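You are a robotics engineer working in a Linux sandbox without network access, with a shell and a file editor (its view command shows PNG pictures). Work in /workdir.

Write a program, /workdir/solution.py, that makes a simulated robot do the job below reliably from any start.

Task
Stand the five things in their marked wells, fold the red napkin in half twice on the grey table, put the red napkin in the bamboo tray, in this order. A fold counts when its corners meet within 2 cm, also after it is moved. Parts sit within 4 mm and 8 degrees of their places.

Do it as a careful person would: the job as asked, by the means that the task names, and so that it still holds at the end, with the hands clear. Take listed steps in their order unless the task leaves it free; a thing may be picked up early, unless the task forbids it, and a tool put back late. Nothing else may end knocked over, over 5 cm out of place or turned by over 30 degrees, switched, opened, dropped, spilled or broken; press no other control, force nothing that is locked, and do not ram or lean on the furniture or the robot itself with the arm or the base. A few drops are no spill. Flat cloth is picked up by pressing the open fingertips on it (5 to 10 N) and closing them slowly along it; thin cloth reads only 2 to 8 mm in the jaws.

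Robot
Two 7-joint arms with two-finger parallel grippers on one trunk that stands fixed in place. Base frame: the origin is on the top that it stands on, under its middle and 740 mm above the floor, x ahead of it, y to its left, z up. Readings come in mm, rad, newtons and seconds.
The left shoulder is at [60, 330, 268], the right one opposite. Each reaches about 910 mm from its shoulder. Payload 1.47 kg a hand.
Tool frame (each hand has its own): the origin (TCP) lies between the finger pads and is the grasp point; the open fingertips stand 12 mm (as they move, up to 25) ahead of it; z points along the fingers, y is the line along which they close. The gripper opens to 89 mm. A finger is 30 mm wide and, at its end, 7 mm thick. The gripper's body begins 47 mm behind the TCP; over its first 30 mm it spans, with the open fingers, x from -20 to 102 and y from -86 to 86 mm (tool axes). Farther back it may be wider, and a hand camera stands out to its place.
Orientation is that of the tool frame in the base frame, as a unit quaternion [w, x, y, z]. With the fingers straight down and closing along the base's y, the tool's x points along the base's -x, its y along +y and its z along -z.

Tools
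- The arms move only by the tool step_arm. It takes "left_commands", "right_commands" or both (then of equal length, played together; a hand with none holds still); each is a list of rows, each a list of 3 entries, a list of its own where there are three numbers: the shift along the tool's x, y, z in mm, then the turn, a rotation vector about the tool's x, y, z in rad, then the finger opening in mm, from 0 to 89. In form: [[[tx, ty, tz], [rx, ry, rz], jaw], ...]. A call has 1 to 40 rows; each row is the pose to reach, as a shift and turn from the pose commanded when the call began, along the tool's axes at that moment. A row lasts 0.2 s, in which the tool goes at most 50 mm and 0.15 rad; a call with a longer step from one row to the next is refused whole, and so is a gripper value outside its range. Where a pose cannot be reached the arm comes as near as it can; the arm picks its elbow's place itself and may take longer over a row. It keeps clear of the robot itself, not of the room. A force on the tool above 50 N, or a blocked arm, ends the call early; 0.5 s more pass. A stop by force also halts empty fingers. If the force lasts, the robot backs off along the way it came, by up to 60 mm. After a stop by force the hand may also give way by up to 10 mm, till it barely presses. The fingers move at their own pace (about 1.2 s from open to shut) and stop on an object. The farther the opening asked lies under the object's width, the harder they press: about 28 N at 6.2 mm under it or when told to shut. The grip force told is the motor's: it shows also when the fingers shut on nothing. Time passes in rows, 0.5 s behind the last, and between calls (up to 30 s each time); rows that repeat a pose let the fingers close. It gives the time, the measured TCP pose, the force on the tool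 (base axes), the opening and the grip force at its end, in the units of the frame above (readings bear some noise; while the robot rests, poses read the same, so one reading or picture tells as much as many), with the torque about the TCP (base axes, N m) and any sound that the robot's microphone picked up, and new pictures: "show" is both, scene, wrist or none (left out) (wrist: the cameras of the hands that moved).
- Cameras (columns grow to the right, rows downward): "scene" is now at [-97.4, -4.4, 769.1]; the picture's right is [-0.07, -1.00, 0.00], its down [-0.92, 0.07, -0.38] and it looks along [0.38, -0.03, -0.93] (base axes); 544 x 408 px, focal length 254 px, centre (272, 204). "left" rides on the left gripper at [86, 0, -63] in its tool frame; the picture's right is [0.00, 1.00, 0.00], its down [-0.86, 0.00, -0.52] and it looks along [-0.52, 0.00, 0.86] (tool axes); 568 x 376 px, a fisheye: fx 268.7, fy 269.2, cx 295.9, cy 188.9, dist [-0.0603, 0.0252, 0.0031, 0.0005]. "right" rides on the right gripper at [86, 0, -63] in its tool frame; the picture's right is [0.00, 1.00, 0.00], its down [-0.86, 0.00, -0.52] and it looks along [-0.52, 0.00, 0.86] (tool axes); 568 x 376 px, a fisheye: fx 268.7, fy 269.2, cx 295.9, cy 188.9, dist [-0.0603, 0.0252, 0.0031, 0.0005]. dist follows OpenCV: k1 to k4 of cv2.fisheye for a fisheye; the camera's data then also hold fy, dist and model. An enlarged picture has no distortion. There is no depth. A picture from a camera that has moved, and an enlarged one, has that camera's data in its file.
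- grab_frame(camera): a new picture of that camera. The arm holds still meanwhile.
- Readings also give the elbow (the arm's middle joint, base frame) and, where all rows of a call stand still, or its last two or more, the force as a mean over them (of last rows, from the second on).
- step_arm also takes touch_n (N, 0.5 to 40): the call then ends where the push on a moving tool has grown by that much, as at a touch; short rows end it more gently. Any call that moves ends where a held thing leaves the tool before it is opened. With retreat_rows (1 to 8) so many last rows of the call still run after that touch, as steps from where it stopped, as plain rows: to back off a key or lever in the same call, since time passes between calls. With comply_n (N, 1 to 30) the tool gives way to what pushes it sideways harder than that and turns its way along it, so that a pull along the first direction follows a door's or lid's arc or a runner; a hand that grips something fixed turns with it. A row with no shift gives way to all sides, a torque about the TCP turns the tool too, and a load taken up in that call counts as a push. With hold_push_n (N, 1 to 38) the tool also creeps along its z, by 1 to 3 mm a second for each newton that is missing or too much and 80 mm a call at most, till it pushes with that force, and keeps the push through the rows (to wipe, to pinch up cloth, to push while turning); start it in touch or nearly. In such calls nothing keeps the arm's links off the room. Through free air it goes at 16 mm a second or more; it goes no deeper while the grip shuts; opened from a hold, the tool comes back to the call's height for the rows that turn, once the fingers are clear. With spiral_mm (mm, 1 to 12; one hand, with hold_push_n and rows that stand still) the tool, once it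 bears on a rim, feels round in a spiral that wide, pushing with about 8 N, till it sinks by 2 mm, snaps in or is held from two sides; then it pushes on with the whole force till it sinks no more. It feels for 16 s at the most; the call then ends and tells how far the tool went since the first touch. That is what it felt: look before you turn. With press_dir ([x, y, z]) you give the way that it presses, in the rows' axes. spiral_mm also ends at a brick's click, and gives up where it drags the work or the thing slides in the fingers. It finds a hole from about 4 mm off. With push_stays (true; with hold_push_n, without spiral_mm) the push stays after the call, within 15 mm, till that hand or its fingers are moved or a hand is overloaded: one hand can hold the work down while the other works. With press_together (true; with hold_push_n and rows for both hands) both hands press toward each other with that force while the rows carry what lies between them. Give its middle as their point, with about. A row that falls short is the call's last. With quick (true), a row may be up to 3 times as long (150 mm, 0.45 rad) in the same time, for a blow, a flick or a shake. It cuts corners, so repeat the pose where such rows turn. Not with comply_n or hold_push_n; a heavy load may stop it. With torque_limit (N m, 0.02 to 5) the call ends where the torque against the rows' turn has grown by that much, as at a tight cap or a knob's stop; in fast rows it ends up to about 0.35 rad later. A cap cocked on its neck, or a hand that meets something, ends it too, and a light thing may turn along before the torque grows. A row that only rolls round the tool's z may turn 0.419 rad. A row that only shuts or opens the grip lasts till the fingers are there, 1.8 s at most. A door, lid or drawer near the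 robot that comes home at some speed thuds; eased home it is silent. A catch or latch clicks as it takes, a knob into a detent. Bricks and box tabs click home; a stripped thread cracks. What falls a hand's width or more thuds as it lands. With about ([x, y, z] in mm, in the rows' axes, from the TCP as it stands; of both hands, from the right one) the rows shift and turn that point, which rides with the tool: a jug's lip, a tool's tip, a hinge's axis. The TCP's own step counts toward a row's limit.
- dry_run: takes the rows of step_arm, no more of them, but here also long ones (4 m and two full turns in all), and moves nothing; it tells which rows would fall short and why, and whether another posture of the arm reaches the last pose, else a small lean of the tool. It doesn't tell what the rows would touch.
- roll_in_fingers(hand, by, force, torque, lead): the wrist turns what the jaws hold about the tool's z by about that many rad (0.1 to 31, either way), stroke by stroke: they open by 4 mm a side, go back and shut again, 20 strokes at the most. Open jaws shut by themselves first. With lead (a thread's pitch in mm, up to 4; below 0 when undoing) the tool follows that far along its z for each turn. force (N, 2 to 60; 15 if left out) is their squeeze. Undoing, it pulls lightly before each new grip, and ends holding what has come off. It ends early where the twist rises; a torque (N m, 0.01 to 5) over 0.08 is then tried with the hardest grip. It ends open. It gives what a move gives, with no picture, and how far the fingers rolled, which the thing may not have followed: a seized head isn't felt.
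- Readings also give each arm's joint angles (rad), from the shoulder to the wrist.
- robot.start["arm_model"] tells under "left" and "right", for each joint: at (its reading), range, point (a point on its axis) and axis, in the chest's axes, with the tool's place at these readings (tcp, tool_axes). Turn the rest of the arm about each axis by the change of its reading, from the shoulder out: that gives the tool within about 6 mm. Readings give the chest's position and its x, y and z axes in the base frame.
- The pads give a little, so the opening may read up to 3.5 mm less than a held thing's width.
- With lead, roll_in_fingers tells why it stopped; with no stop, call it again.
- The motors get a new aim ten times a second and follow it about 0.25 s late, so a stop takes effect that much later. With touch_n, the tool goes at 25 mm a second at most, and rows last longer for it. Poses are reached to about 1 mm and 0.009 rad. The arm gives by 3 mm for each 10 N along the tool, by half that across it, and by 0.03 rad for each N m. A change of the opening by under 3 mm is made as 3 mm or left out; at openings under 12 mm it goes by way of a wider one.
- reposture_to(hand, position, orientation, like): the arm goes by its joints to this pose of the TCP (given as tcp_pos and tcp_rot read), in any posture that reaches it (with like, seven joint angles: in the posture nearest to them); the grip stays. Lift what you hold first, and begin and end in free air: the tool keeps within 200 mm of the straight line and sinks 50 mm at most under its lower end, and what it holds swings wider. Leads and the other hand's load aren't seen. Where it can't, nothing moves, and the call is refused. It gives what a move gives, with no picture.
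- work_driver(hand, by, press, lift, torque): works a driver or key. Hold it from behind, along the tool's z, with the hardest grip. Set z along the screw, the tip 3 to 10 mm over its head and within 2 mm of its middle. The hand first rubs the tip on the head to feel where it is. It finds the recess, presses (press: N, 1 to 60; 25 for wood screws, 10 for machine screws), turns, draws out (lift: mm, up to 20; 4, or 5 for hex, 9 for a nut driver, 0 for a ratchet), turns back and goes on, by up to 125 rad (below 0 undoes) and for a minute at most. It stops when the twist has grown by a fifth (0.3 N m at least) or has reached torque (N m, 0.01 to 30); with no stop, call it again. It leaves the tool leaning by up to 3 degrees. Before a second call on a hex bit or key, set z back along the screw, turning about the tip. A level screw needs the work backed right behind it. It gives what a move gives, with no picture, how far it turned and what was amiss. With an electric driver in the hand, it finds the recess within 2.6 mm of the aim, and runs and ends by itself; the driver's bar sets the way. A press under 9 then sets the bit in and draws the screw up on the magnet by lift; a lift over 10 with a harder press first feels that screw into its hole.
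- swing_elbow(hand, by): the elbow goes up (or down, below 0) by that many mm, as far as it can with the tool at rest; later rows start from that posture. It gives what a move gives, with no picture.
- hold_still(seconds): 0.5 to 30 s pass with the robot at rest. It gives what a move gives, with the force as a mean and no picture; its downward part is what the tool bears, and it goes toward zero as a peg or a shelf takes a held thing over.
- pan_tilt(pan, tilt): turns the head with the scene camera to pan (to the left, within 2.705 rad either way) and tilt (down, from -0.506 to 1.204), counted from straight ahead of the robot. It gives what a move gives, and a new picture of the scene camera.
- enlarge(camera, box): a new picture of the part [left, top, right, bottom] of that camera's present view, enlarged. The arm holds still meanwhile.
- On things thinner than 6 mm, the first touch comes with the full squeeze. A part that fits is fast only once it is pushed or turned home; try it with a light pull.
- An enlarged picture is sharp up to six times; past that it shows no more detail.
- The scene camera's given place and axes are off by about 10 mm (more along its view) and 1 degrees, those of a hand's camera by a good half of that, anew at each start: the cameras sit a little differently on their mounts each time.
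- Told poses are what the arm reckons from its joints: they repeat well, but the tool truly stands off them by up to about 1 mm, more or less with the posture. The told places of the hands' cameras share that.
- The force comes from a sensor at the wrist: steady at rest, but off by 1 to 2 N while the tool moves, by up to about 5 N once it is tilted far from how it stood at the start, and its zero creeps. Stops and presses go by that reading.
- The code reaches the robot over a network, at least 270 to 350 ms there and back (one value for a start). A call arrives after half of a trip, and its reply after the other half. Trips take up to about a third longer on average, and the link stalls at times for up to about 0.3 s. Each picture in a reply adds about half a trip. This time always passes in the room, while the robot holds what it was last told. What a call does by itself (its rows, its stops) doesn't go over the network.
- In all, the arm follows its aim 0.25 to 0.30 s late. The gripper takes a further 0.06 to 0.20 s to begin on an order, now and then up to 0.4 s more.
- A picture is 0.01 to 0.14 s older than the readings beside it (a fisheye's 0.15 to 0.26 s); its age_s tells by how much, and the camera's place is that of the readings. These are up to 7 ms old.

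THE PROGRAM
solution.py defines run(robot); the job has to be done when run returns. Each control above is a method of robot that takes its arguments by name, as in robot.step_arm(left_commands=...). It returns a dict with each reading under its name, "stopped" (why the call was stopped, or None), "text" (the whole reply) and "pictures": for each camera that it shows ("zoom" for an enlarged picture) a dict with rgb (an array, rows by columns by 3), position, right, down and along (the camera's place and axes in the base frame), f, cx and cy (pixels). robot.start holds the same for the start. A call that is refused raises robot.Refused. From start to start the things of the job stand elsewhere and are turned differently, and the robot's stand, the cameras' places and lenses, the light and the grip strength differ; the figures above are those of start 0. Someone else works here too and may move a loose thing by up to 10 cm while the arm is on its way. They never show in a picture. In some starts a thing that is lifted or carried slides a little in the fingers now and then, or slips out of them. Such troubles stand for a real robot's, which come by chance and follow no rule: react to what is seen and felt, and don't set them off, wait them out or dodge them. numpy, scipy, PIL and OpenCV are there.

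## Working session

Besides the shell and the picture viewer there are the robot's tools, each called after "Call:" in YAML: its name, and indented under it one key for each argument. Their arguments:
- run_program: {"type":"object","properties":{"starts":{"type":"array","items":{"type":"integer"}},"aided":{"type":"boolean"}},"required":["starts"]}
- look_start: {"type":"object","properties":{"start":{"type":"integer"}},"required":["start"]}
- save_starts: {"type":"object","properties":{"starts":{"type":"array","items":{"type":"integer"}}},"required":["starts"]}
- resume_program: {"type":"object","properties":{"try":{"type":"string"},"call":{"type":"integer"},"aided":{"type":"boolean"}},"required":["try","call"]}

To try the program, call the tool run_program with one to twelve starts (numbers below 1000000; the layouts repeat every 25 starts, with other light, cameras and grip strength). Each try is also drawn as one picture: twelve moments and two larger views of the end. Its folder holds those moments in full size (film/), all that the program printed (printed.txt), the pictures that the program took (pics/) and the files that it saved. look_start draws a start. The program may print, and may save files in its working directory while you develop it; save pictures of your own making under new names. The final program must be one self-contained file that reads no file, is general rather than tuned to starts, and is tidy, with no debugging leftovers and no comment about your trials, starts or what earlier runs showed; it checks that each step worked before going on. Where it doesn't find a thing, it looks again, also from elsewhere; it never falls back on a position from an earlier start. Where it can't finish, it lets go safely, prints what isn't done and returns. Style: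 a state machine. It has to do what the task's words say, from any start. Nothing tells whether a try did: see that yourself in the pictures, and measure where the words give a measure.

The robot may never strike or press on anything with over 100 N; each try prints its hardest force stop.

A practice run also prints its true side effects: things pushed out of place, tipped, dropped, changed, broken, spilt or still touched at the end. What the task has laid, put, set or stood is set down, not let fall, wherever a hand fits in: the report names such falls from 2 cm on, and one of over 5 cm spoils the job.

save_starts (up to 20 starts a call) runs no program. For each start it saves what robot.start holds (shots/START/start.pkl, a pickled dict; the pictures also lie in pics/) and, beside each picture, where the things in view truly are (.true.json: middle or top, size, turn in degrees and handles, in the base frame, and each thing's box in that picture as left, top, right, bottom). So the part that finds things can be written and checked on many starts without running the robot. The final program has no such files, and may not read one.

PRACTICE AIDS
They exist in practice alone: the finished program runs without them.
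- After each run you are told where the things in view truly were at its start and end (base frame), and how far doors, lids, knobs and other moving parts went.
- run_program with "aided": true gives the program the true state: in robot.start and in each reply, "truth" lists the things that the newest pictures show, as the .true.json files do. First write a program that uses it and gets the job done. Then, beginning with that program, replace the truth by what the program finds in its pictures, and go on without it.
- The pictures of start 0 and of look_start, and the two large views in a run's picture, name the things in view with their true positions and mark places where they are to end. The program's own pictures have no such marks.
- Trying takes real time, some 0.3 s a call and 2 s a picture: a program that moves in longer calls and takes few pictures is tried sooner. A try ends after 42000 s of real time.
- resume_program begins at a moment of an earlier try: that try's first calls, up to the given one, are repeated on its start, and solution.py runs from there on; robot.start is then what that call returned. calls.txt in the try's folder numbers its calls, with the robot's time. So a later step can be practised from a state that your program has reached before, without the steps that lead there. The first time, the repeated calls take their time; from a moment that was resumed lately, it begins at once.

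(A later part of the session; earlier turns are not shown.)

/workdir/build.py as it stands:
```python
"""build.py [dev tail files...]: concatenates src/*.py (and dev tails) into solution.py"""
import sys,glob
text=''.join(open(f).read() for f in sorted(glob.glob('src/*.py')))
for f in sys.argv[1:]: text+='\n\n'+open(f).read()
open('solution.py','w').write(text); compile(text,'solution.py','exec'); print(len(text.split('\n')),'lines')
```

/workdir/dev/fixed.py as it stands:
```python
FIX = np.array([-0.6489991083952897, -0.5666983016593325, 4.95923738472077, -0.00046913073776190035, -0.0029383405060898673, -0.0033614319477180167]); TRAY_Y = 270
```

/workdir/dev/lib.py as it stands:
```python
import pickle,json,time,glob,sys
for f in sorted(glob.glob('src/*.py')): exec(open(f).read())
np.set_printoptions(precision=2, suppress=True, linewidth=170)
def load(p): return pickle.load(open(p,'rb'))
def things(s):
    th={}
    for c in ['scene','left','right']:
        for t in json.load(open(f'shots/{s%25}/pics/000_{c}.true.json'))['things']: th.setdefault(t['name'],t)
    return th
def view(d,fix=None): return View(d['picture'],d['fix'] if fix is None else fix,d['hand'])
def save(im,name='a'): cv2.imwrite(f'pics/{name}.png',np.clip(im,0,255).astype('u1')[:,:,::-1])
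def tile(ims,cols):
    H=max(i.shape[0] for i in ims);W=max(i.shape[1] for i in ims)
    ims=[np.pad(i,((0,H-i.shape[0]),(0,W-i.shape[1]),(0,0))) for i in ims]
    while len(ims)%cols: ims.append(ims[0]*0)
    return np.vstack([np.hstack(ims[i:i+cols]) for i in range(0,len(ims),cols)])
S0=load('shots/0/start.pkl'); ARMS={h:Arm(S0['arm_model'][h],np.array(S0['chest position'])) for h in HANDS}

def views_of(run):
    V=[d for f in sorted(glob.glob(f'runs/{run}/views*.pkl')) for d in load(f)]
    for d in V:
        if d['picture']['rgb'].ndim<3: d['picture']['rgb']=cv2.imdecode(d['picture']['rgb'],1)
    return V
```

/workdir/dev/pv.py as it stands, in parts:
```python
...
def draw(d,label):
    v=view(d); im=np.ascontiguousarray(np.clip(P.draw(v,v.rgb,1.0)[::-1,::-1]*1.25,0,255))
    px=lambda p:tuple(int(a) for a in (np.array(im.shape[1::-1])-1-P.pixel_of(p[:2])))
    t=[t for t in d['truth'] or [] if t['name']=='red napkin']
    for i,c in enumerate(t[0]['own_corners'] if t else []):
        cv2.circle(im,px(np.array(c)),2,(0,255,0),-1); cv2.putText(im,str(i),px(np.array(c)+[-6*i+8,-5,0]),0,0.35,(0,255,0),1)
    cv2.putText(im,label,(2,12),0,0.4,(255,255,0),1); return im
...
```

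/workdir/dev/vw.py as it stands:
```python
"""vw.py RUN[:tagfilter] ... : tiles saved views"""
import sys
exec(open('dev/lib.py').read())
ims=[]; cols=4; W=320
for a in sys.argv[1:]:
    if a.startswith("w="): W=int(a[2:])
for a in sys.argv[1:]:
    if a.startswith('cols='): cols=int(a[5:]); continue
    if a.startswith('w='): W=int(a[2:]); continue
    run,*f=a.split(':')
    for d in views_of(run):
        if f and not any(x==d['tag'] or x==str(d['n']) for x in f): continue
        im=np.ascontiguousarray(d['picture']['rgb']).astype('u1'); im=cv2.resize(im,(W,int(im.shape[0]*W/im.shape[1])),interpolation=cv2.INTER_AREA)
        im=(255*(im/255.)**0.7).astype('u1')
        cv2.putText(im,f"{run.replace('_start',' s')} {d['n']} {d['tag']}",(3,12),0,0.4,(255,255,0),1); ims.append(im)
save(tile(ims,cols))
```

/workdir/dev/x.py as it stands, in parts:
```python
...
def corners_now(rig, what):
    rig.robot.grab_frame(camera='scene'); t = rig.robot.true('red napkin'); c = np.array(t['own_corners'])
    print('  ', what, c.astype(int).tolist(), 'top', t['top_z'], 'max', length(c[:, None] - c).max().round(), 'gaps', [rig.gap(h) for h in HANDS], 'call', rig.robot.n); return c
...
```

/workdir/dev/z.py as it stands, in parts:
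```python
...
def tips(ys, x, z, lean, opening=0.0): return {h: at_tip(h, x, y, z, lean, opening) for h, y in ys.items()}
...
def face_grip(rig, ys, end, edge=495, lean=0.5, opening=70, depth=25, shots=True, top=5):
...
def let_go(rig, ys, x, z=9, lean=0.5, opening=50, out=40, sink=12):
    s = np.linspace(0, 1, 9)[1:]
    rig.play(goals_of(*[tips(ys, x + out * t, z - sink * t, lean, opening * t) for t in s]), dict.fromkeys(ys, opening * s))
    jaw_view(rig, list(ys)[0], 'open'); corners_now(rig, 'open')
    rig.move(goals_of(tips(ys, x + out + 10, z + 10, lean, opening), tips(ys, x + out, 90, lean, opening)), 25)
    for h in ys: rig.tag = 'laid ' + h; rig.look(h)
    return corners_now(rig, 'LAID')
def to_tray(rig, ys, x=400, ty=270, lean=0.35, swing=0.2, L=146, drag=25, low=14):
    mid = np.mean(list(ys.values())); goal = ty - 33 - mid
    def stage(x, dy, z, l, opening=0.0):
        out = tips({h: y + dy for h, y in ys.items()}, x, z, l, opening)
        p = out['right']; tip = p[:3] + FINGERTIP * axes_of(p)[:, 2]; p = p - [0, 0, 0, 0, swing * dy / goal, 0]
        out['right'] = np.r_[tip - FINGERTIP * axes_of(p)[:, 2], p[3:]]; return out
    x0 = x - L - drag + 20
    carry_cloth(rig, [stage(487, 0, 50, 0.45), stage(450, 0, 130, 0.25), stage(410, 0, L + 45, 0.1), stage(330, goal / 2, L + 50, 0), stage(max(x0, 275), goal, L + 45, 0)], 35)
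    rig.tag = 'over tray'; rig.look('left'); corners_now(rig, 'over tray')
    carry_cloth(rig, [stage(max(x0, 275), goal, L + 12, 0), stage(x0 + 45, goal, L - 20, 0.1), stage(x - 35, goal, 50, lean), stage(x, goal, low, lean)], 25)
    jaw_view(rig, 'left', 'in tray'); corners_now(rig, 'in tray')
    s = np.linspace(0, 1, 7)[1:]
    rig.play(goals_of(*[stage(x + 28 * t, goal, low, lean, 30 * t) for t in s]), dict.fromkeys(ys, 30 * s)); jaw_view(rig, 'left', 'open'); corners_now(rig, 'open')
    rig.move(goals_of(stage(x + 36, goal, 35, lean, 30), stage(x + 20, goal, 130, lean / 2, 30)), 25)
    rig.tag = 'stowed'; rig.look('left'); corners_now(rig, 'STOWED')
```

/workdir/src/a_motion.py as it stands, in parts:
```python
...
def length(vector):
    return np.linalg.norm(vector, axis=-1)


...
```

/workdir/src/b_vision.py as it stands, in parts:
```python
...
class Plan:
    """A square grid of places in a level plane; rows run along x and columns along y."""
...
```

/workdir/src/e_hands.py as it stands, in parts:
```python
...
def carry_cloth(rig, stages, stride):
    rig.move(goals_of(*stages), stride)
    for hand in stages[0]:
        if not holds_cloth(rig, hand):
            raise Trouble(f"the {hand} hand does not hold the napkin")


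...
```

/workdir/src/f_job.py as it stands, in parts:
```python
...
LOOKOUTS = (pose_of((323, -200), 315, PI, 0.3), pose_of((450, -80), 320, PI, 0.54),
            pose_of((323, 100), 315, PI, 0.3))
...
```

View /workdir/pics/a.png

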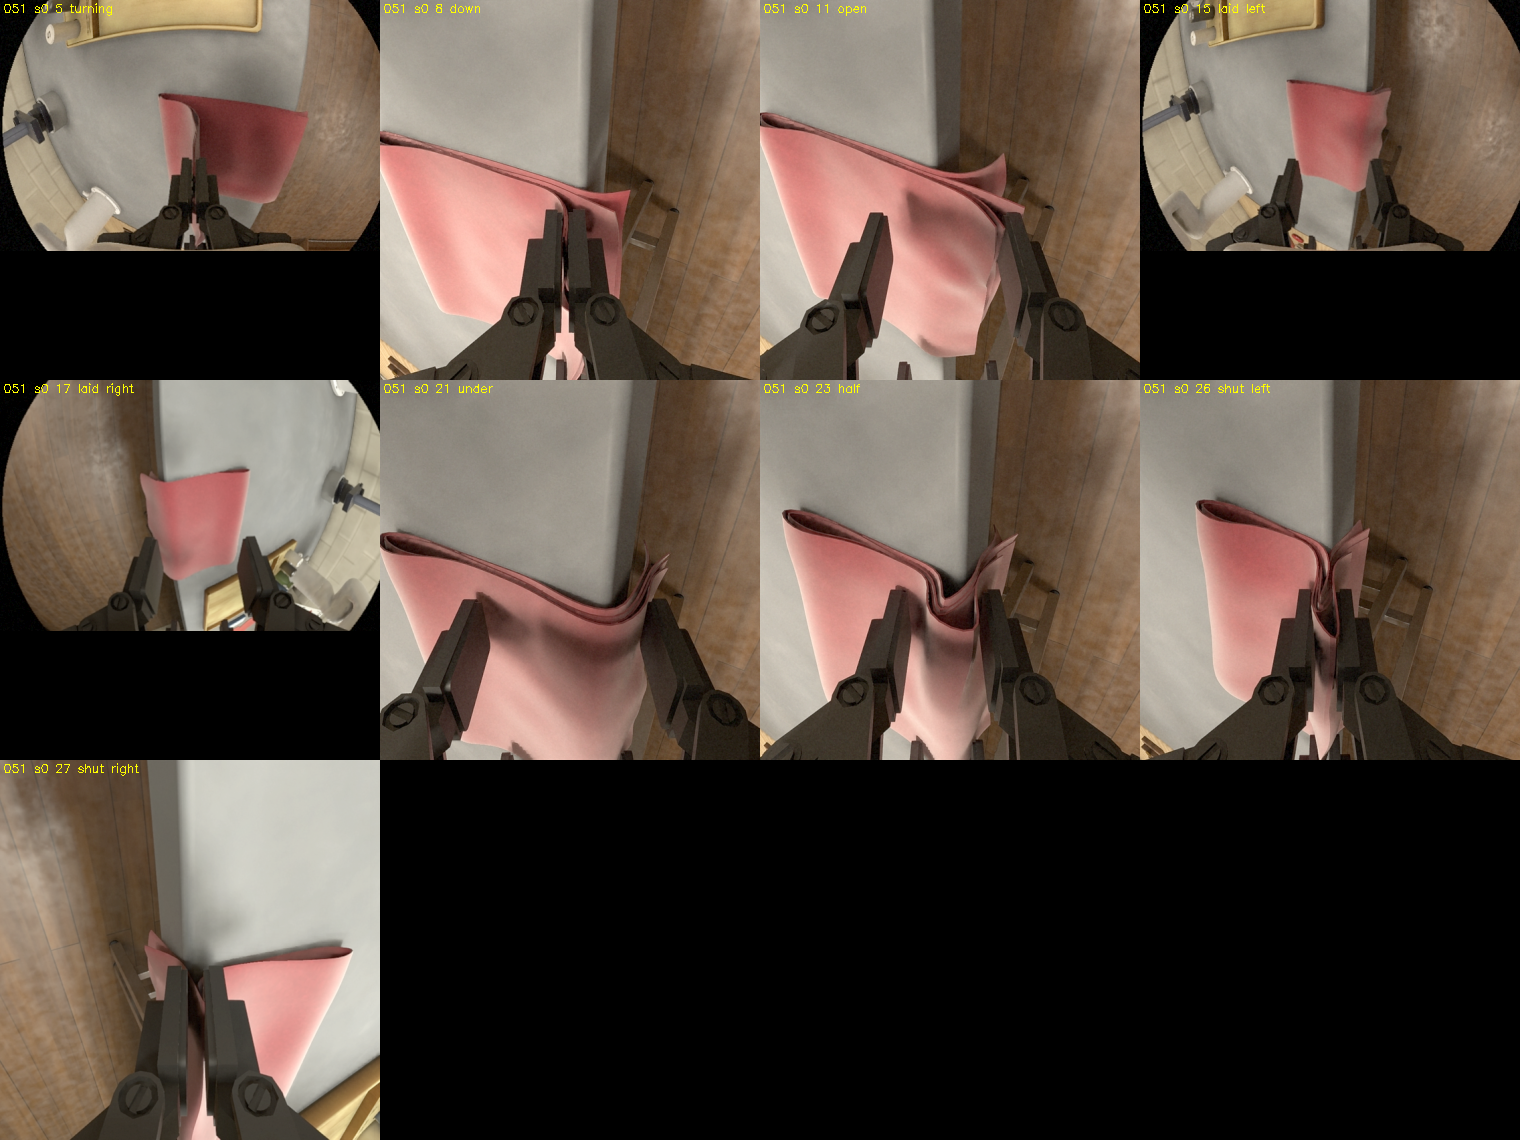

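```bash
cd /workdir; python3 - <<'EOF'
s=open('dev/z.py').read()
s=s.replace("stage(450, 0, 130, 0.25), stage(410, 0, L + 45, 0.1), stage(330, goal / 2, L + 50, 0), stage(max(x0, 275), goal, L + 45, 0)]","stage(450, 0, 130, lean), stage(410, 0, L + 45, lean), stage(330, goal / 2, L + 50, lean), stage(x0, goal, L + 45, lean)]")
s=s.replace("[stage(max(x0, 275), goal, L + 12, 0), stage(x0 + 45, goal, L - 20, 0.1),","[stage(x0, goal, L + 12, lean), stage(x0 + 45, goal, L - 20, lean),").replace("lean=0.35, swing","lean=0.4, swing").replace("low=14):\n    mid","low=19):\n    mid")
open('dev/z.py','w').write(s)
EOF
cat > dev/queue.txt <<'EOF'
ys = {'left': 44, 'right': -89}; rig.jaw.update(left=0, right=0); carry_cloth(rig, [tips(ys, 470, 55, 0.5), tips(ys, 497, 16, 0.5)], 20); corners_now(rig, 'down'); c = let_go(rig, ys, 497, z=16, sink=0, out=30, opening=40); face_grip(rig, ys, c[:, 0].max()); to_tray(rig, ys)
EOF
python3 build.py dev/log.py dev/fixed.py dev/y.py dev/z.py dev/x.py
```

```text
1783 lines
```

Call:
resume_program:
  try: "051_start0"
  call: 209
  aided: true

```text
start 0: the program ran to its end; ended at 463 s after 35 calls; force stops 0; side effects: none; picture: runs/052_start0/film.png
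truly, at the start (base frame, mm): salt shaker middle [89.0, -233.0, 32.0], turned -155.0 degrees; pepper shaker middle [356.0, -372.0, 32.0], turned -31.0 degrees; oil cruet middle [430.0, -299.0, 38.0], turned -31.0 degrees; toothpick case middle [225.0, -190.0, 36.0], turned 85.0 degrees; water cup middle [337.0, -213.0, 36.0], turned -119.0 degrees; red napkin middle [321.0, -45.0, 18.0], its own corners [[302.0, -93.0, 1.0], [224.0, -34.0, 17.0], [289.0, 75.0, 1.0], [430.0, -140.0, 3.0]], 32% lying open; grey table top [153.0, -15.0, 0.0], turned -90.0 degrees; taste tray top [341.0, 270.0, 5.0], turned 90.0 degrees; hand grip middle [285.0, -560.0, 6.0], turned 90.0 degrees; bamboo tray middle [301.0, 270.0, 10.0], turned 90.0 degrees; seed catcher middle [285.0, -655.0, 10.0], turned 90.0 degrees; cap nut middle [195.0, -555.0, 9.0], turned -90.0 degrees
truly, at the end (base frame, mm): salt shaker middle [188.0, 169.0, 37.0], turned 92.0 degrees; pepper shaker middle [188.0, 215.0, 37.0], turned 9.0 degrees; oil cruet middle [188.0, 264.0, 43.0], turned -28.0 degrees; toothpick case middle [187.0, 308.0, 41.0], turned 60.0 degrees; water cup middle [188.0, 359.0, 41.0], turned -111.0 degrees; red napkin middle [363.0, 248.0, 8.0], its own corners [[447.0, 308.0, 26.0], [443.0, 311.0, 24.0], [445.0, 317.0, 20.0], [444.0, 307.0, 28.0]], 26% lying open; grey table top [153.0, -15.0, 0.0], turned -90.0 degrees; taste tray top [340.0, 270.0, 5.0], turned 90.0 degrees; bamboo tray middle [300.0, 270.0, 10.0], turned 90.0 degrees; sea salt tin middle [301.0, 525.0, 9.0], turned 176.0 degrees; red mailer left inner wall middle [345.0, 624.0, 2.0], turned to 0.0 degrees (shut 90.0, open 0.0); red mailer left wall top middle [345.0, 657.0, 2.0], turned to 0.0 degrees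 (shut 90.0, open 0.0); red mailer left outer wall middle [345.0, 691.0, 2.0], turned to -0.0 degrees (shut 90.0, open 0.0); red mailer left front ear middle [426.0, 702.0, 2.0], turned to -0.0 degrees (shut 90.0, open 0.0)
truly, parts that move: red mailer left inner wall turns from 90 (shut) to 0 (open) degrees: 0 at the start, 0 to 0 on the way, 0 at the end; red mailer left wall top turns from 90 (shut) to 0 (open) degrees: 0 at the start, 0 to 0 on the way, 0 at the end; red mailer left outer wall turns from 90 (shut) to 0 (open) degrees: -0 at the start, -0 to -0 on the way, -0 at the end; red mailer left front ear turns from 90 (shut) to 0 (open) degrees: -0 at the start, -0 to -0 on the way, -0 at the end; red mailer left back ear turns from 90 (shut) to 0 (open) degrees: 0 at the start, 0 to 0 on the way, 0 at the end
```

```bash
cd /workdir; cut -c1-250 runs/052_start0/log.txt; python3 dev/vw.py 052_start0 w=380 cols=4
```

```text
CODE ys = {'left': 44, 'right': -89}; rig.jaw.update(left=0, right=0); carry_cloth(rig, [tips(ys, 470, 55, 0.5), tips(ys, 497, 16, 0.5)], 20); corners_now(rig, 'down'); c = let_go(rig, ys, 497, z=16, sink=0, out=30, opening=40); face_grip(rig, ys, c[
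   down [[505, 57, 31], [516, 62, 6], [518, 63, -9], [504, 57, 29]] top 31.0 max 42.0 gaps [2.4, 2.0] call 2
   open [[523, 58, 3], [517, 62, 3], [518, 63, -9], [517, 58, 6]] top 16.0 max 16.0 gaps [40.4, 40.0] call 5
   LAID [[523, 58, 3], [517, 62, 3], [518, 63, -9], [517, 58, 6]] top 16.0 max 16.0 gaps [40.4, 40.0] call 11
   stop None
   stop None
   gripped [(3.6, 9.9, array([-0.7, -0.7,  3.6])), (3.2, 8.7, array([0.6, 0.3, 2.2]))]
   gripped [[519, 48, 44], [515, 50, 37], [504, 59, 15], [518, 48, 45]] top 45.0 max 35.0 gaps [3.6, 3.2] call 21
   over tray [[266, 309, 229], [264, 311, 222], [255, 319, 199], [266, 309, 230]] top 230.0 max 34.0 gaps [3.6, 3.2] call 25
   in tray [[417, 309, 57], [415, 311, 50], [406, 319, 27], [417, 309, 58]] top 58.0 max 34.0 gaps [3.6, 3.2] call 28
   open [[430, 302, 47], [425, 306, 42], [432, 318, 29], [428, 301, 48]] top 48.0 max 26.0 gaps [30.0, 30.0] call 31
   STOWED [[447, 308, 26], [443, 311, 24], [445, 317, 20], [444, 307, 28]] top 28.0 max 13.0 gaps [30.0, 30.0] call 35
```

View /workdir/pics/a.png

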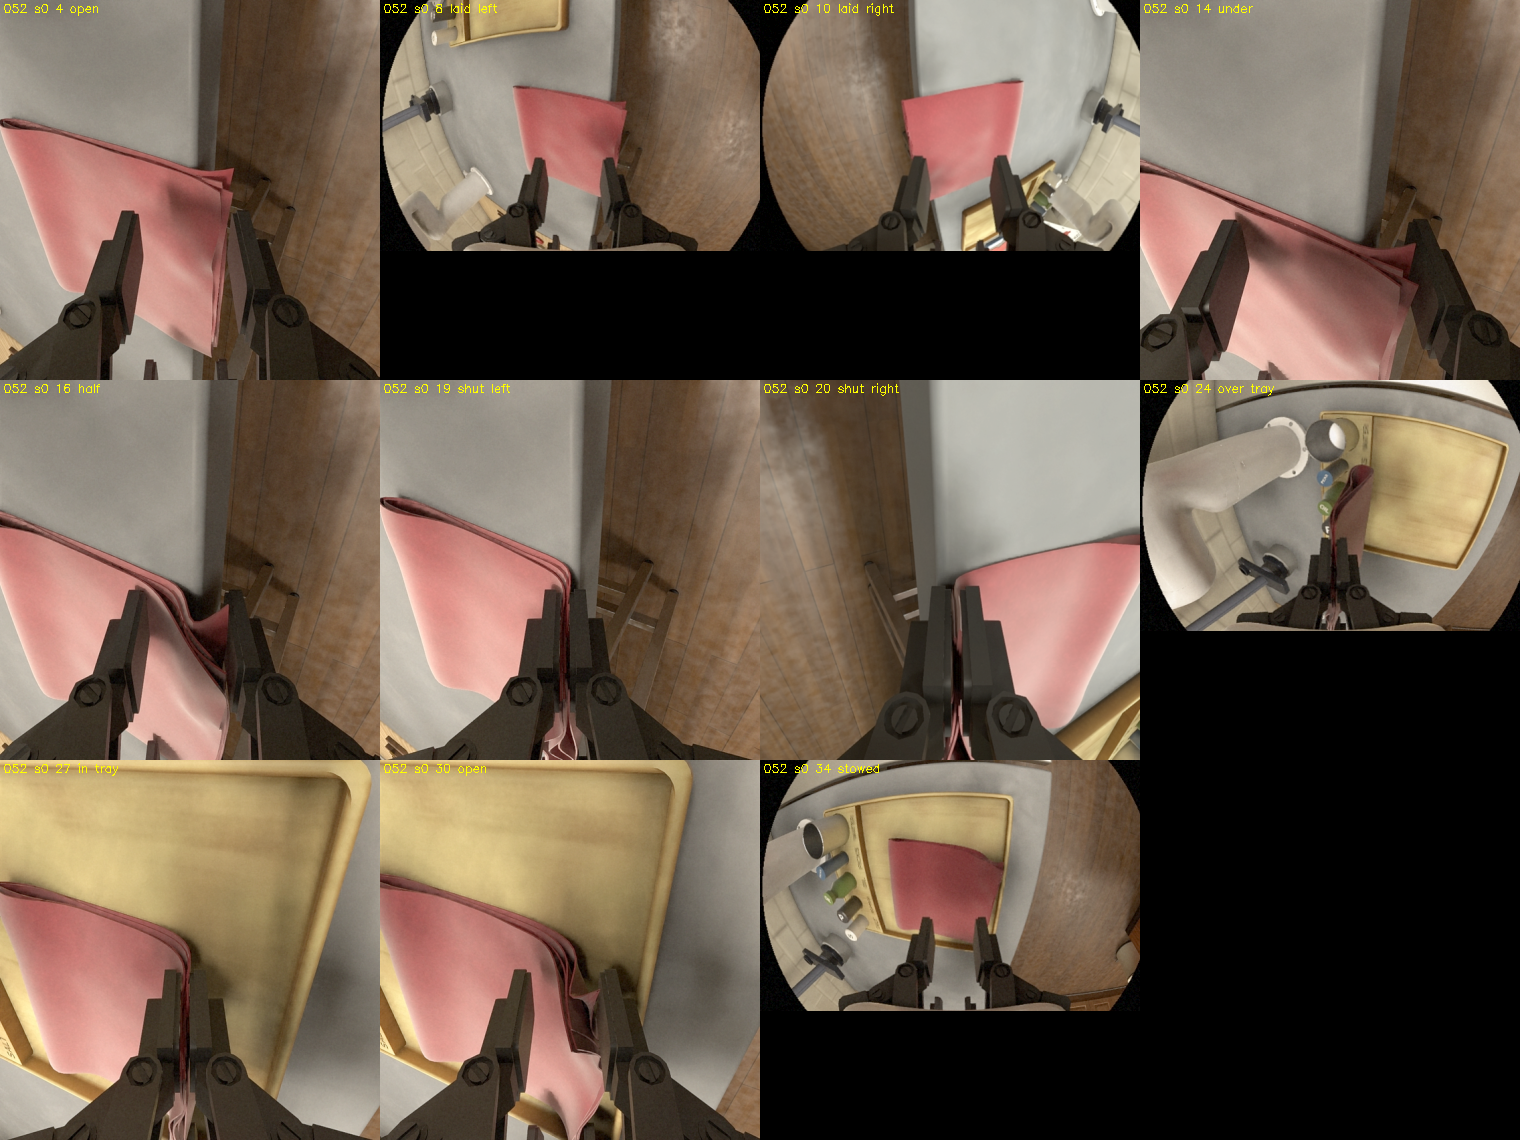

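```bash
cd /workdir; python3 dev/sum.py 041; grep -A1 TRUE runs/041_start0/log.txt | cut -c1-200; cat dev/lib.py; cat dev/pv.py
```

```text
041_start0: +++++ 0.32 SPREAD@138 l2r3 0.95 FOLD_ONCE@161 lxrx 0.49 FOLD_AGAIN@180 rx lx 0.33 0.33 SPREAD@212 l3rx [a hand fell short of its goal@212] LAY_DOWN@223 0.27 SPREAD@240 l2r1 0.85 SPREAD@263 l3r0 0.89 SPREAD@295 l3r0 0.92 SPREAD@319 l3r0 0.89 FOLD_ONCE@343 lxrx 0.5 FOLD_AGAIN@361 rx lx 0.25/40 STOW@384 lxrx 0.25 The job is done.
041_start3: +++ [stopped in row 6 (right hand): the held thing left @112] LOST {'name': 'pepper shaker', 'centre': [370.0, -173.0, 15.0], 'size' Not done: the pepper shaker is not in its well; the salt shaker is not
041_start4: +++++ 0.33 SPREAD@140 l2r3 0.78 SPREAD@163 l2r3 0.83 FOLD_ONCE@185 lxrx 0.49 FOLD_AGAIN@204 rx lx 0.3 0.3 SPREAD@236 l2rx miss rx [a hand fell short of its goal@236] LAY_DOWN@249 0.21 SPREAD@267 l3rx 0.27 SPREAD@289 l2rx miss rx miss rx 0.38 SPREAD@318 l2r3 miss l2 0.73 Not done: the napkin is not folded twice; the napkin is not in the tra
041_start9: +++++ 0.36 SPREAD@137 l2r3 miss r3 0.96 FOLD_ONCE@162 lxrx 0.5 FOLD_AGAIN@180 rx lx 0.25/57 STOW@203 lxrx 0.27 0.27 0.27 SPREAD@233 lx 0.28 SPREAD@256 lxr2 0.68 SPREAD@277 l3r2 miss l3 miss l3 0.82 FOLD_ONCE@307 lxrx miss lx 0.49 FOLD_AGAIN@332 rx lx 0.28 0.28 SPREAD@364 lxrx miss lx 0.68 SPREAD@391 lxrx 0.62 Not done: the napkin is not folded twice; the napkin is not in the tra
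041_start11: +++++ 0.33 SPREAD@137 l2r3 l2 0.89 FOLD_ONCE@163 lxrx 0.49 FOLD_AGAIN@182 rx lx 0.27 0.27 SPREAD@214 lxrx miss lxrx 0.27 SPREAD@249 lxrx rx 0.27 SPREAD@274 lxrx 0.69 SPREAD@314 lxrx 0.6 SPREAD@357 l3rx miss l3 0.71 Not done: the napkin is not folded twice; the napkin is not in the tra
041_start13: +++++ 0.31 SPREAD@147 l2r3 miss l2 0.69 SPREAD@174 l2r3 [the left hand does not hold the napkin@174] LAY_DOWN@184 [the napkin does not show@192]************ Not done: the napkin is not folded twice; the napkin is not in the tra
041_start14: +++++ 0.32 SPREAD@140 l2r3 0.79 SPREAD@163 l3r0 [the left hand does not hold the napkin@163] 0.15 SPREAD@196 r3 0.23 SPREAD@215 l3r1 0.61 SPREAD@246 lxr1 0.64 SPREAD@277 l1r2 0.85 Not done: the napkin is not folded twice; the napkin is not in the tra
041_start17: + [the water cup is not where it was seen@42]************* Not done: the water cup is not in its well; the oil cruet is not in it
041_start19: ++++ [the salt shaker does not go into its well@129] + 0.31 SPREAD@201 l2r3 0.85 FOLD_ONCE@224 lxrx 0.5 FOLD_AGAIN@243 rx lx 0.26/43 0.26/43 SPREAD@275 l1rx rx 0.3 SPREAD@302 l3rx 0.35 SPREAD@326 l3rx 0.4 SPREAD@350 l3rx miss l3 0.44 SPREAD@378 l2rx miss rx [the left hand does not hold the napkin@378] LAY_DOWN@389 [the left arm did not arrive@389] LAY_DOWN@391 0.16 Not done: the napkin is not folded twice; the napkin is not in the tra
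041_start20: +++ [the pepper shaker is not in the fingers@89] LOST {'name': 'pepper shaker', 'centre': [401.0, -426.0, 32.0], 'size' [the pepper shaker is not where it was seen@133] [the pepper shaker is not in the fingers@157] LOST {'name': 'pepper shaker', 'centre': [401.0, -426.0, 32.0], 'size' [the pepper shaker is not where it was seen@201]*** [the pepper shaker is not in the fingers@297] LOST {'name': 'pepper shaker', 'centre': [404.0, -426.0, 32.0], 'size' [the pepper shaker is not where it was seen@341] [the pepper shaker is not in the fingers@365] LOST {'name': 'pepper shaker', 'centre': [404.0, -426.0, 32.0], 'size' [the pepper shaker is not where it was seen@409]*** Not done: the pepper shaker is not in its well; the salt shaker is not
   TRUE [[302, -93, 1], [224, -34, 17], [289, 75, 1], [430, -140, 3]] 0.32 top 53.0 max 257.0
   square [[192, -75], [434, -154], [452, 9], [311, 86]] sides [201. 254. 165. 160.] stray 37.7
--
   TRUE [[481, -223, 3], [151, -229, 1], [139, 93, 11], [463, 101, 1]] 0.95 top 13.0 max 466.0
   square [[136, 89], [152, -230], [485, -227], [464, 100]] sides [328. 319. 334. 327.] stray 4.9
--
   TRUE [[487, 58, 1], [153, 59, 1], [149, 59, 9], [480, 59, 2]] 0.49 top 10.0 max 338.0
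   square [[148, 60], [152, -107], [486, -103], [485, 63]] sides [337. 167. 334. 166.] stray 3.8
--
   TRUE [[314, -51, 1], [200, -109, 1], [267, 63, 7], [269, 42, 1]] 0.33 top 34.0 max 185.0
   square [[192, -179], [424, -105], [429, 55], [278, 59]] sides [253. 244. 160. 151.] stray 56.0
   TRUE [[314, -51, 1], [200, -109, 1], [267, 63, 7], [269, 42, 1]] 0.33 top 34.0 max 185.0
   square [[192, -179], [424, -105], [429, 55], [278, 59]] sides [253. 244. 160. 152.] stray 56.2
--
   TRUE [[487, -94, 2], [426, -124, 4], [230, 73, 6], [479, -75, 8]] 0.27 top 42.0 max 307.0
   square [[228, 68], [429, -121], [505, -67], [447, 85]] sides [220. 276.  94. 162.] stray 17.9
--
   TRUE [[476, -12, 1], [443, -253, 1], [157, -268, 3], [168, 57, 15]] 0.85 top 22.0 max 415.0
   square [[144, -257], [471, -243], [490, 21], [159, 67]] sides [325. 327. 265. 334.] stray 21.4
--
   TRUE [[471, 73, 10], [517, -180, -4], [194, -233, 7], [165, 82, 10]] 0.89 top 17.0 max 439.0
   square [[159, 101], [187, -239], [519, -191], [480, 89]] sides [321. 341. 335. 283.] stray 15.9
--
   TRUE [[489, 70, 1], [515, -195, -3], [192, -233, 7], [172, 81, 9]] 0.92 top 16.0 max 440.0
   square [[167, 99], [183, -238], [515, -207], [495, 92]] sides [328. 338. 333. 299.] stray 6.9
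--
   TRUE [[470, 54, 2], [456, -143, 7], [200, -235, 6], [169, 84, 9]] 0.89 top 17.0 max 396.0
   square [[163, 99], [197, -243], [509, -191], [496, 96]] sides [333. 343. 316. 287.] stray 36.8
--
   TRUE [[177, 54, 2], [467, 60, 1], [484, 56, 1], [154, 58, 1]] 0.5 top 22.0 max 330.0
   square [[147, 61], [153, -106], [482, -100], [482, 66]] sides [335. 166. 329. 166.] stray 10.7
--
   TRUE [[283, 61, 5], [303, 46, 7], [267, 57, 1], [268, 64, 1]] 0.25 top 24.0 max 40.0
   square [[259, -101], [428, -102], [431, 64], [265, 67]] sides [168. 169. 166. 166.] stray 7.3
--
   TRUE [[257, 310, 6], [274, 301, 11], [287, 168, 6], [284, 184, 6]] 0.25 top 53.0 max 145.0
   square [[262, 320], [263, 153], [436, 177], [419, 334]] sides [158. 167. 175. 158.] stray 9.0
import pickle,json,time,glob,sys
for f in sorted(glob.glob('src/*.py')): exec(open(f).read())
np.set_printoptions(precision=2, suppress=True, linewidth=170)
def load(p): return pickle.load(open(p,'rb'))
def things(s):
    th={}
    for c in ['scene','left','right']:
        for t in json.load(open(f'shots/{s%25}/pics/000_{c}.true.json'))['things']: th.setdefault(t['name'],t)
    return th
def view(d,fix=None): return View(d['picture'],d['fix'] if fix is None else fix,d['hand'])
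def save(im,name='a'): cv2.imwrite(f'pics/{name}.png',np.clip(im,0,255).astype('u1')[:,:,::-1])
def tile(ims,cols):
    H=max(i.shape[0] for i in ims);W=max(i.shape[1] for i in ims)
    ims=[np.pad(i,((0,H-i.shape[0]),(0,W-i.shape[1]),(0,0))) for i in ims]
    while len(ims)%cols: ims.append(ims[0]*0)
    return np.vstack([np.hstack(ims[i:i+cols]) for i in range(0,len(ims),cols)])
S0=load('shots/0/start.pkl'); ARMS={h:Arm(S0['arm_model'][h],np.array(S0['chest position'])) for h in HANDS}

def views_of(run):
    V=[d for f in sorted(glob.glob(f'runs/{run}/views*.pkl')) for d in load(f)]
    for d in V:
        if d['picture']['rgb'].ndim<3: d['picture']['rgb']=cv2.imdecode(d['picture']['rgb'],1)
    return V
# pv.py RUN_startS:from-to ... : plan pictures of the middle lookout in napkin surveys
exec(open('dev/lib.py').read())
P=Plan((110,-340),(520,130),2.1)
def draw(d,label):
    v=view(d); im=np.ascontiguousarray(np.clip(P.draw(v,v.rgb,1.0)[::-1,::-1]*1.25,0,255))
    px=lambda p:tuple(int(a) for a in (np.array(im.shape[1::-1])-1-P.pixel_of(p[:2])))
    t=[t for t in d['truth'] or [] if t['name']=='red napkin']
    for i,c in enumerate(t[0]['own_corners'] if t else []):
        cv2.circle(im,px(np.array(c)),2,(0,255,0),-1); cv2.putText(im,str(i),px(np.array(c)+[-6*i+8,-5,0]),0,0.35,(0,255,0),1)
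    cv2.putText(im,label,(2,12),0,0.4,(255,255,0),1); return im
if __name__=='__main__':
    ims=[]
    for a in sys.argv[1:]:
        run,_,r=a.partition(':'); lo,hi=map(int,r.split('-')) if r else (0,9999); last=None
        for d in views_of(run):
            if d['tag']=='survey_napkin' and lo<=d['n']<=hi and length(d['hand'][0]-LOOKOUTS[1][:3])<9:
                c=str([t['own_corners'] for t in d['truth'] or [] if t['name']=='red napkin'])
                if last is None or d['n']-last>9: ims.append(draw(d,f"{run[-2:]} {d['n']}"))
                last=d['n']
    save(tile(ims,8))
```

```bash
cd /workdir; cat > dev/pv2.py <<'EOF'
import sys
sys.argv, args = sys.argv[:1], sys.argv[1:]
src=open('dev/pv.py').read().split("if __name__")[0].replace('Plan((110,-340),(520,130),2.1)','Plan((110,-310),(530,130),1.15)'); exec(src)
ims=[]
for a in args:
    run,_,r=a.partition(':'); ks=[int(k) for k in r.split(',')]; last=None; k=0
    for d in views_of(run):
        if d['tag']=='survey_napkin' and length(d['hand'][0]-LOOKOUTS[1][:3])<9:
            if last is None or d['n']-last>9:
                if k in ks: ims.append(draw(d,f"{run[-2:]} {d['n']}"))
                k+=1
            last=d['n']
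save(tile(ims,4))
EOF
python3 dev/pv2.py 041_start0:0,1 041_start4:1,2 041_start9:1 041_start11:1 041_start13:1 041_start14:1 041_start19:1 041_start0:5,6,8
```

```text
(no output)
```

View /workdir/pics/a.png

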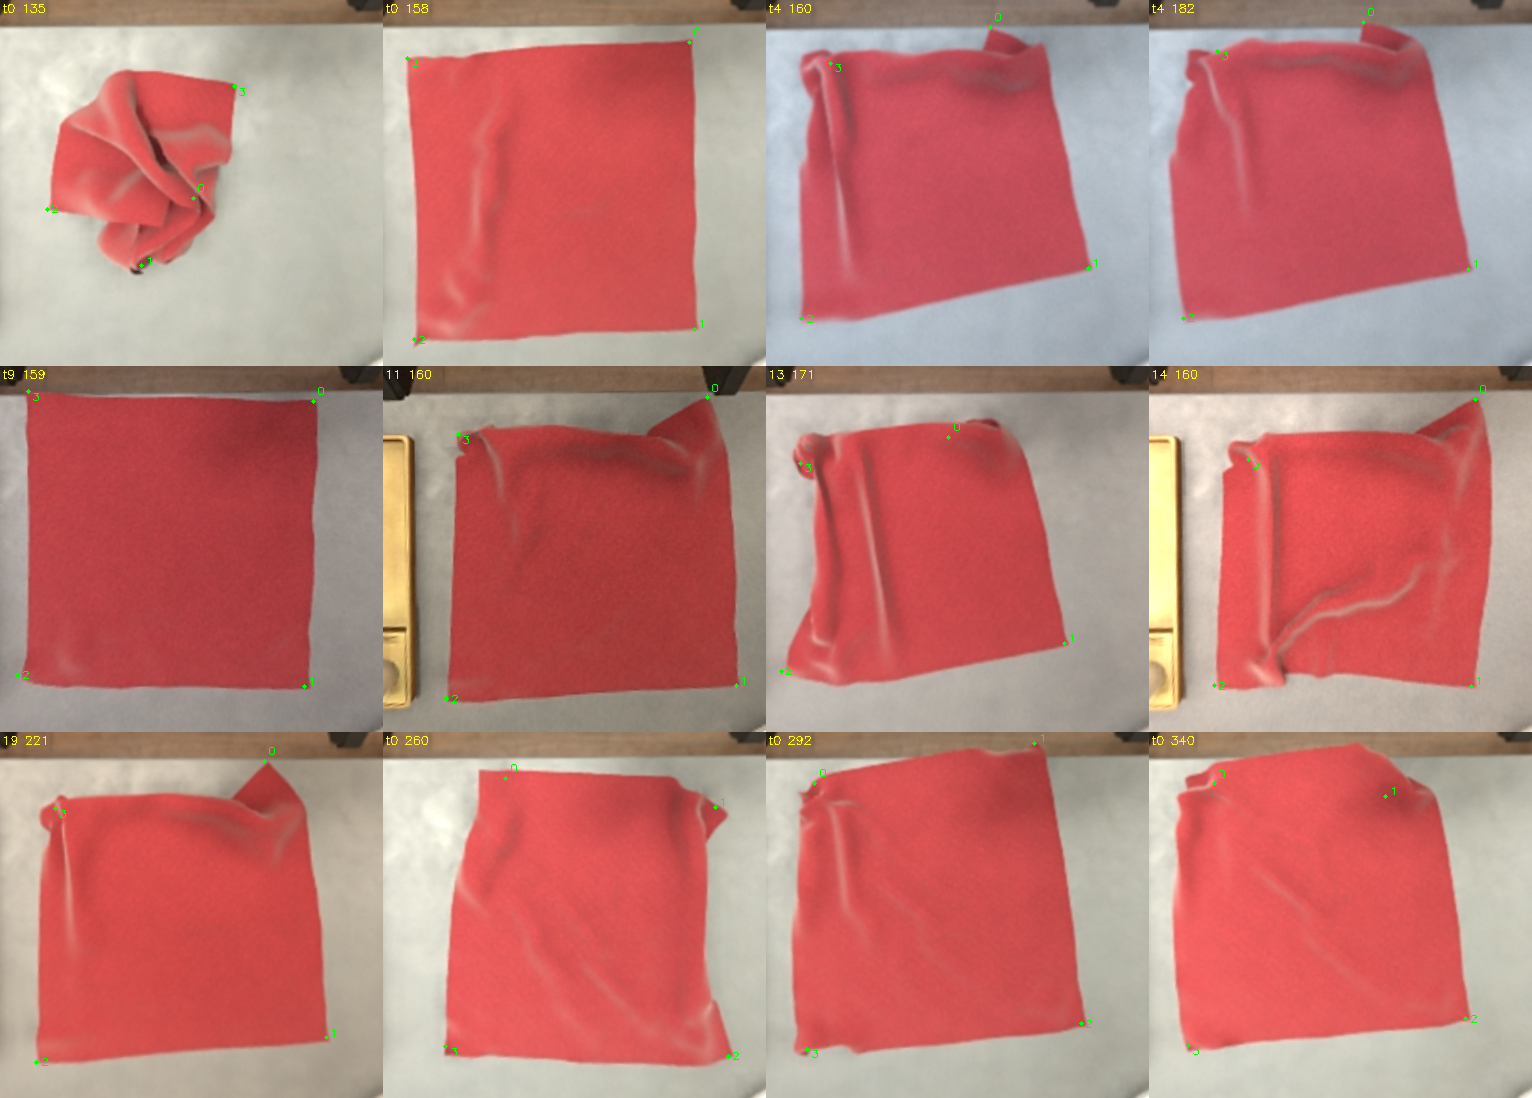

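```bash
cd /workdir; for s in 0 4 9 11 13 14 19; do echo "== $s"; grep -E "TRUE|pinch|feel" runs/041_start$s/log.txt | awk '/TRUE/{f=1} f' | head -11 | cut -c1-190; done
```

```text
== 0
   TRUE [[302, -93, 1], [224, -34, 17], [289, 75, 1], [430, -140, 3]] 0.32 top 53.0 max 257.0
   pinch (32.0, (0, 0)) {'left': ([311.0, 57.0], -1.6, 'corner', 2, 29), 'right': ([423.0, -116.0], 6.1, 'corner', 3, 24)}
   pinched [1.6, 1.6]
   feel True [([188.6, -270.1, 350.4], 0.4, [2.0, 0.0, -1.3]), ([450.2, -272.0, 349.4], -0.6, [-2.5, -0.1, -0.1])]
   TRUE [[481, -223, 3], [151, -229, 1], [139, 93, 11], [463, 101, 1]] 0.95 top 13.0 max 466.0
   pinch (36, (0, 0)) {'left': ([159.0, -64.0], 0.0, 'corner', 2, 158), 'right': ([461.0, -58.0], 0.0, 'corner', 3, 159)}
   pinched [2.0, 2.4]
   TRUE [[487, 58, 1], [153, 59, 1], [149, 59, 9], [480, 59, 2]] 0.49 top 10.0 max 338.0
   pinch (46.0, array([0., 0.])) {'right': ([319.0, -89.0], 4.7, 'corner', 3, 219)}
   pinched [2.0]
   pinch (46.0, array([0., 0.])) {'left': ([317.0, 45.0], 1.6, 'corner', 3, 164)}
== 4
   TRUE [[304, -132, 1], [221, -126, 17], [270, 28, 1], [414, -113, 1]] 0.33 top 55.0 max 202.0
   pinch (32.0, (0, 0)) {'left': ([271.0, 17.0], -1.6, 'corner', 2, 11), 'right': ([425.0, -118.0], 5.9, 'corner', 3, 12)}
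   pinched [2.0, 1.6]
   feel True [([187.1, -272.3, 350.3], 0.3, [2.3, 0.0, -0.5]), ([453.5, -272.2, 348.9], -1.1, [-2.4, -0.1, 0.1])]
   TRUE [[498, -129, 1], [221, -241, 1], [163, 88, 1], [457, 55, 1]] 0.78 top 36.0 max 399.0
   pinch (32.0, (0, 0)) {'left': ([179.0, 75.0], -1.6, 'corner', 2, 20), 'right': ([443.0, 69.0], 1.9, 'corner', 3, 19)}
   pinched [3.6, 1.6]
   feel True [([184.8, -271.3, 348.7], -1.3, [2.9, 0.1, -0.4]), ([453.3, -271.3, 348.7], -1.3, [-2.8, -0.2, -0.1])]
   TRUE [[504, -117, 1], [220, -238, 1], [164, 90, 1], [471, 51, 1]] 0.83 top 32.0 max 398.0
   pinch (36, (0, 0)) {'left': ([328.0, 90.0], -1.4, 'corner', 3, 149), 'right': ([379.0, -193.0], -1.4, 'corner', 0, 146)}
   pinched [2.0, 2.0]
== 9
   TRUE [[245, -89, 5], [171, -16, 19], [210, 87, 1], [431, -29, 1]] 0.36 top 54.0 max 261.0
   pinch (32.0, (0, 0)) {'left': ([232.0, 74.0], -1.4, 'corner', 2, 26), 'right': ([410.0, -5.0], 6.7, 'corner', 3, 32)}
   pinched [2.1, 0.0]
   pinch (40.0, (0, 0)) {'right': ([410.0, -5.0], 6.7, 'corner', 3, 32)}
   pinched [2.1]
   feel True [([197.1, -270.0, 351.7], 1.7, [1.0, 0.4, -0.3]), ([438.5, -270.4, 350.7], 0.7, [-1.4, -0.3, 0.3])]
   TRUE [[489, -231, 1], [161, -221, 1], [174, 109, 1], [500, 97, 9]] 0.96 top 9.0 max 465.0
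   pinch (36, (0, 0)) {'left': ([333.0, 80.0], -1.6, 'corner', 2, 162), 'right': ([325.0, -215.0], -1.6, 'corner', 1, 164)}
   pinched [2.1, 2.1]
   TRUE [[479, 61, 1], [476, 56, 1], [141, 47, 2], [148, 61, 10]] 0.5 top 17.0 max 338.0
   pinch (46.0, array([0., 0.])) {'right': ([311.0, -89.0], 4.7, 'corner', 2, 217)}
== 11
   TRUE [[250, -168, 1], [146, -79, 30], [213, 8, 1], [392, -174, 4]] 0.33 top 55.0 max 265.0
   pinch (32.0, (0, 0)) {'left': ([236.0, -8.0], -1.6, 'corner', 2, 28), 'right': ([375.0, -153.0], 6.4, 'corner', 3, 27)}
   pinched [0.7, 1.7]
   pinch (40.0, (0, 0)) {'left': ([236.0, -8.0], -1.6, 'corner', 2, 28)}
   pinched [2.0]
   feel True [([189.1, -316.0, 350.8], 0.8, [0.9, -0.6, 1.4]), ([450.5, -316.7, 349.1], -0.9, [-1.8, 0.7, -0.1])]
   TRUE [[493, -244, 1], [162, -277, 1], [147, 56, 1], [451, 43, 1]] 0.89 top 26.0 max 458.0
   pinch (36, (0, 0)) {'left': ([311.0, 33.0], -1.5, 'corner', 3, 141), 'right': ([327.0, -257.0], -1.5, 'corner', 0, 166)}
   pinched [2.0, 2.0]
   TRUE [[486, 17, 1], [479, 13, 1], [144, 9, 1], [155, 5, 5]] 0.49 top 27.0 max 342.0
   pinch (46.0, array([23.  ,  0.13])) {'right': ([317.0, -128.0], 4.7, 'corner', 3, 209)}
== 13
   TRUE [[226, -95, 1], [147, -51, 20], [232, 50, 1], [335, -126, 1]] 0.31 top 52.0 max 204.0
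   pinch (32.0, (0, 0)) {'left': ([250.0, 28.0], -1.7, 'corner', 2, 28), 'right': ([325.0, -139.0], 5.2, 'corner', 3, 17)}
   pinched [0.0, 2.0]
   pinch (40.0, (0, 0)) {'left': ([250.0, 28.0], -1.7, 'corner', 2, 28)}
   pinched [2.0]
   feel True [([196.5, -271.7, 349.2], -0.8, [2.6, 0.1, -0.6]), ([442.3, -272.0, 349.9], -0.1, [-1.8, -0.3, 0.3])]
   TRUE [[448, -81, 1], [211, -214, 1], [179, 112, 1], [418, 90, 12]] 0.69 top 32.0 max 368.0
   pinch (32.0, (0, 0)) {'left': ([194.0, 91.0], -1.8, 'corner', 2, 26), 'right': ([427.0, 83.0], 7.7, 'corner', 3, 11)}
   pinched [1.6, 1.6]
   feel True [([173.7, -272.7, 349.5], -0.5, [0.3, -0.3, -0.6]), ([462.4, -271.0, 349.7], -0.3, [0.3, -0.1, 0.0])]
   feel False [([459.2, 74.0, 38.1], 0.1, [0.5, -0.2, -0.3])]
== 14
   TRUE [[218, -178, 1], [135, -112, 23], [194, -50, 1], [373, -195, 1]] 0.32 top 61.0 max 253.0
   pinch (32.0, (0, 0)) {'left': ([232.0, -52.0], -1.3, 'corner', 2, 38), 'right': ([378.0, -177.0], 6.5, 'corner', 3, 18)}
   pinched [2.0, 2.0]
   feel True [([206.8, -316.1, 351.1], 1.1, [1.8, 0.5, -0.2]), ([434.2, -317.4, 349.5], -0.5, [-2.3, 0.0, 0.1])]
   TRUE [[491, -246, 1], [161, -241, 1], [162, 54, 1], [422, 15, 1]] 0.79 top 27.0 max 445.0
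   pinch (32.0, (0, 0)) {'left': ([430.0, 11.0], -3.0, 'corner', 3, 9), 'right': ([472.0, -236.0], 6.8, 'corner', 0, 21)}
   pinched [1.1, 1.1]
   TRUE [[495, -338, 25], [470, -420, 5], [430, -311, 4], [405, -304, 1]] 0.15 top 65.0 max 133.0
   pinch (32.0, (0, 0)) {'right': ([405.0, -319.0], 2.3, 'corner', 3, 15)}
   pinched [2.8]
   feel False [([319.5, -388.5, 420.5], 0.5, [-0.3, -0.2, -0.4])]
== 19
   TRUE [[243, -77, 1], [164, -22, 23], [229, 43, 1], [378, -119, 1]] 0.31 top 54.0 max 236.0
   pinch (32.0, (0, 0)) {'left': ([259.0, 40.0], -1.3, 'corner', 2, 30), 'right': ([385.0, -99.0], 6.2, 'corner', 3, 21)}
   pinched [1.9, 1.7]
   feel True [([197.1, -271.7, 349.7], -0.3, [2.5, -0.5, -1.0]), ([440.1, -272.8, 349.5], -0.5, [-1.9, -0.4, 0.3])]
   TRUE [[496, -175, 1], [178, -246, 1], [150, 87, 1], [442, 66, 1]] 0.85 top 31.0 max 434.0
   pinch (36, (0, 0)) {'left': ([316.0, 69.0], -1.5, 'corner', 3, 126), 'right': ([339.0, -219.0], -1.5, 'corner', 1, 163)}
   pinched [1.9, 1.9]
   TRUE [[486, 59, 2], [481, 57, 1], [145, 57, 2], [179, 44, 2]] 0.5 top 17.0 max 341.0
   pinch (46.0, array([12.  , -0.01])) {'right': ([314.0, -87.0], 4.7, 'corner', 3, 188)}
   pinched [3.6]
   pinch (46.0, array([12.  , -0.01])) {'left': ([315.0, 47.0], 1.6, 'corner', 3, 136)}
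```

```bash
cd /workdir; sed -i 's/Plan((110,-310),(530,130),1.15)/Plan(*eval(__import__("os").environ.get("PLAN","((110,-310),(530,130),1.15)")))/; s/^src=open(.dev.pv.py.).read().split("if __name__")\[0\].replace(\(.*\)); exec(src)/src=open("dev\/pv.py").read().split("if __name__")[0].replace(\1); exec(src)/' dev/pv2.py; PLAN='((110,-230),(470,100),0.87)' python3 dev/pv2.py 041_start0:0 041_start4:0 041_start9:0 041_start11:0 041_start13:0 041_start14:0 041_start19:0
```

```text
(no output)
```

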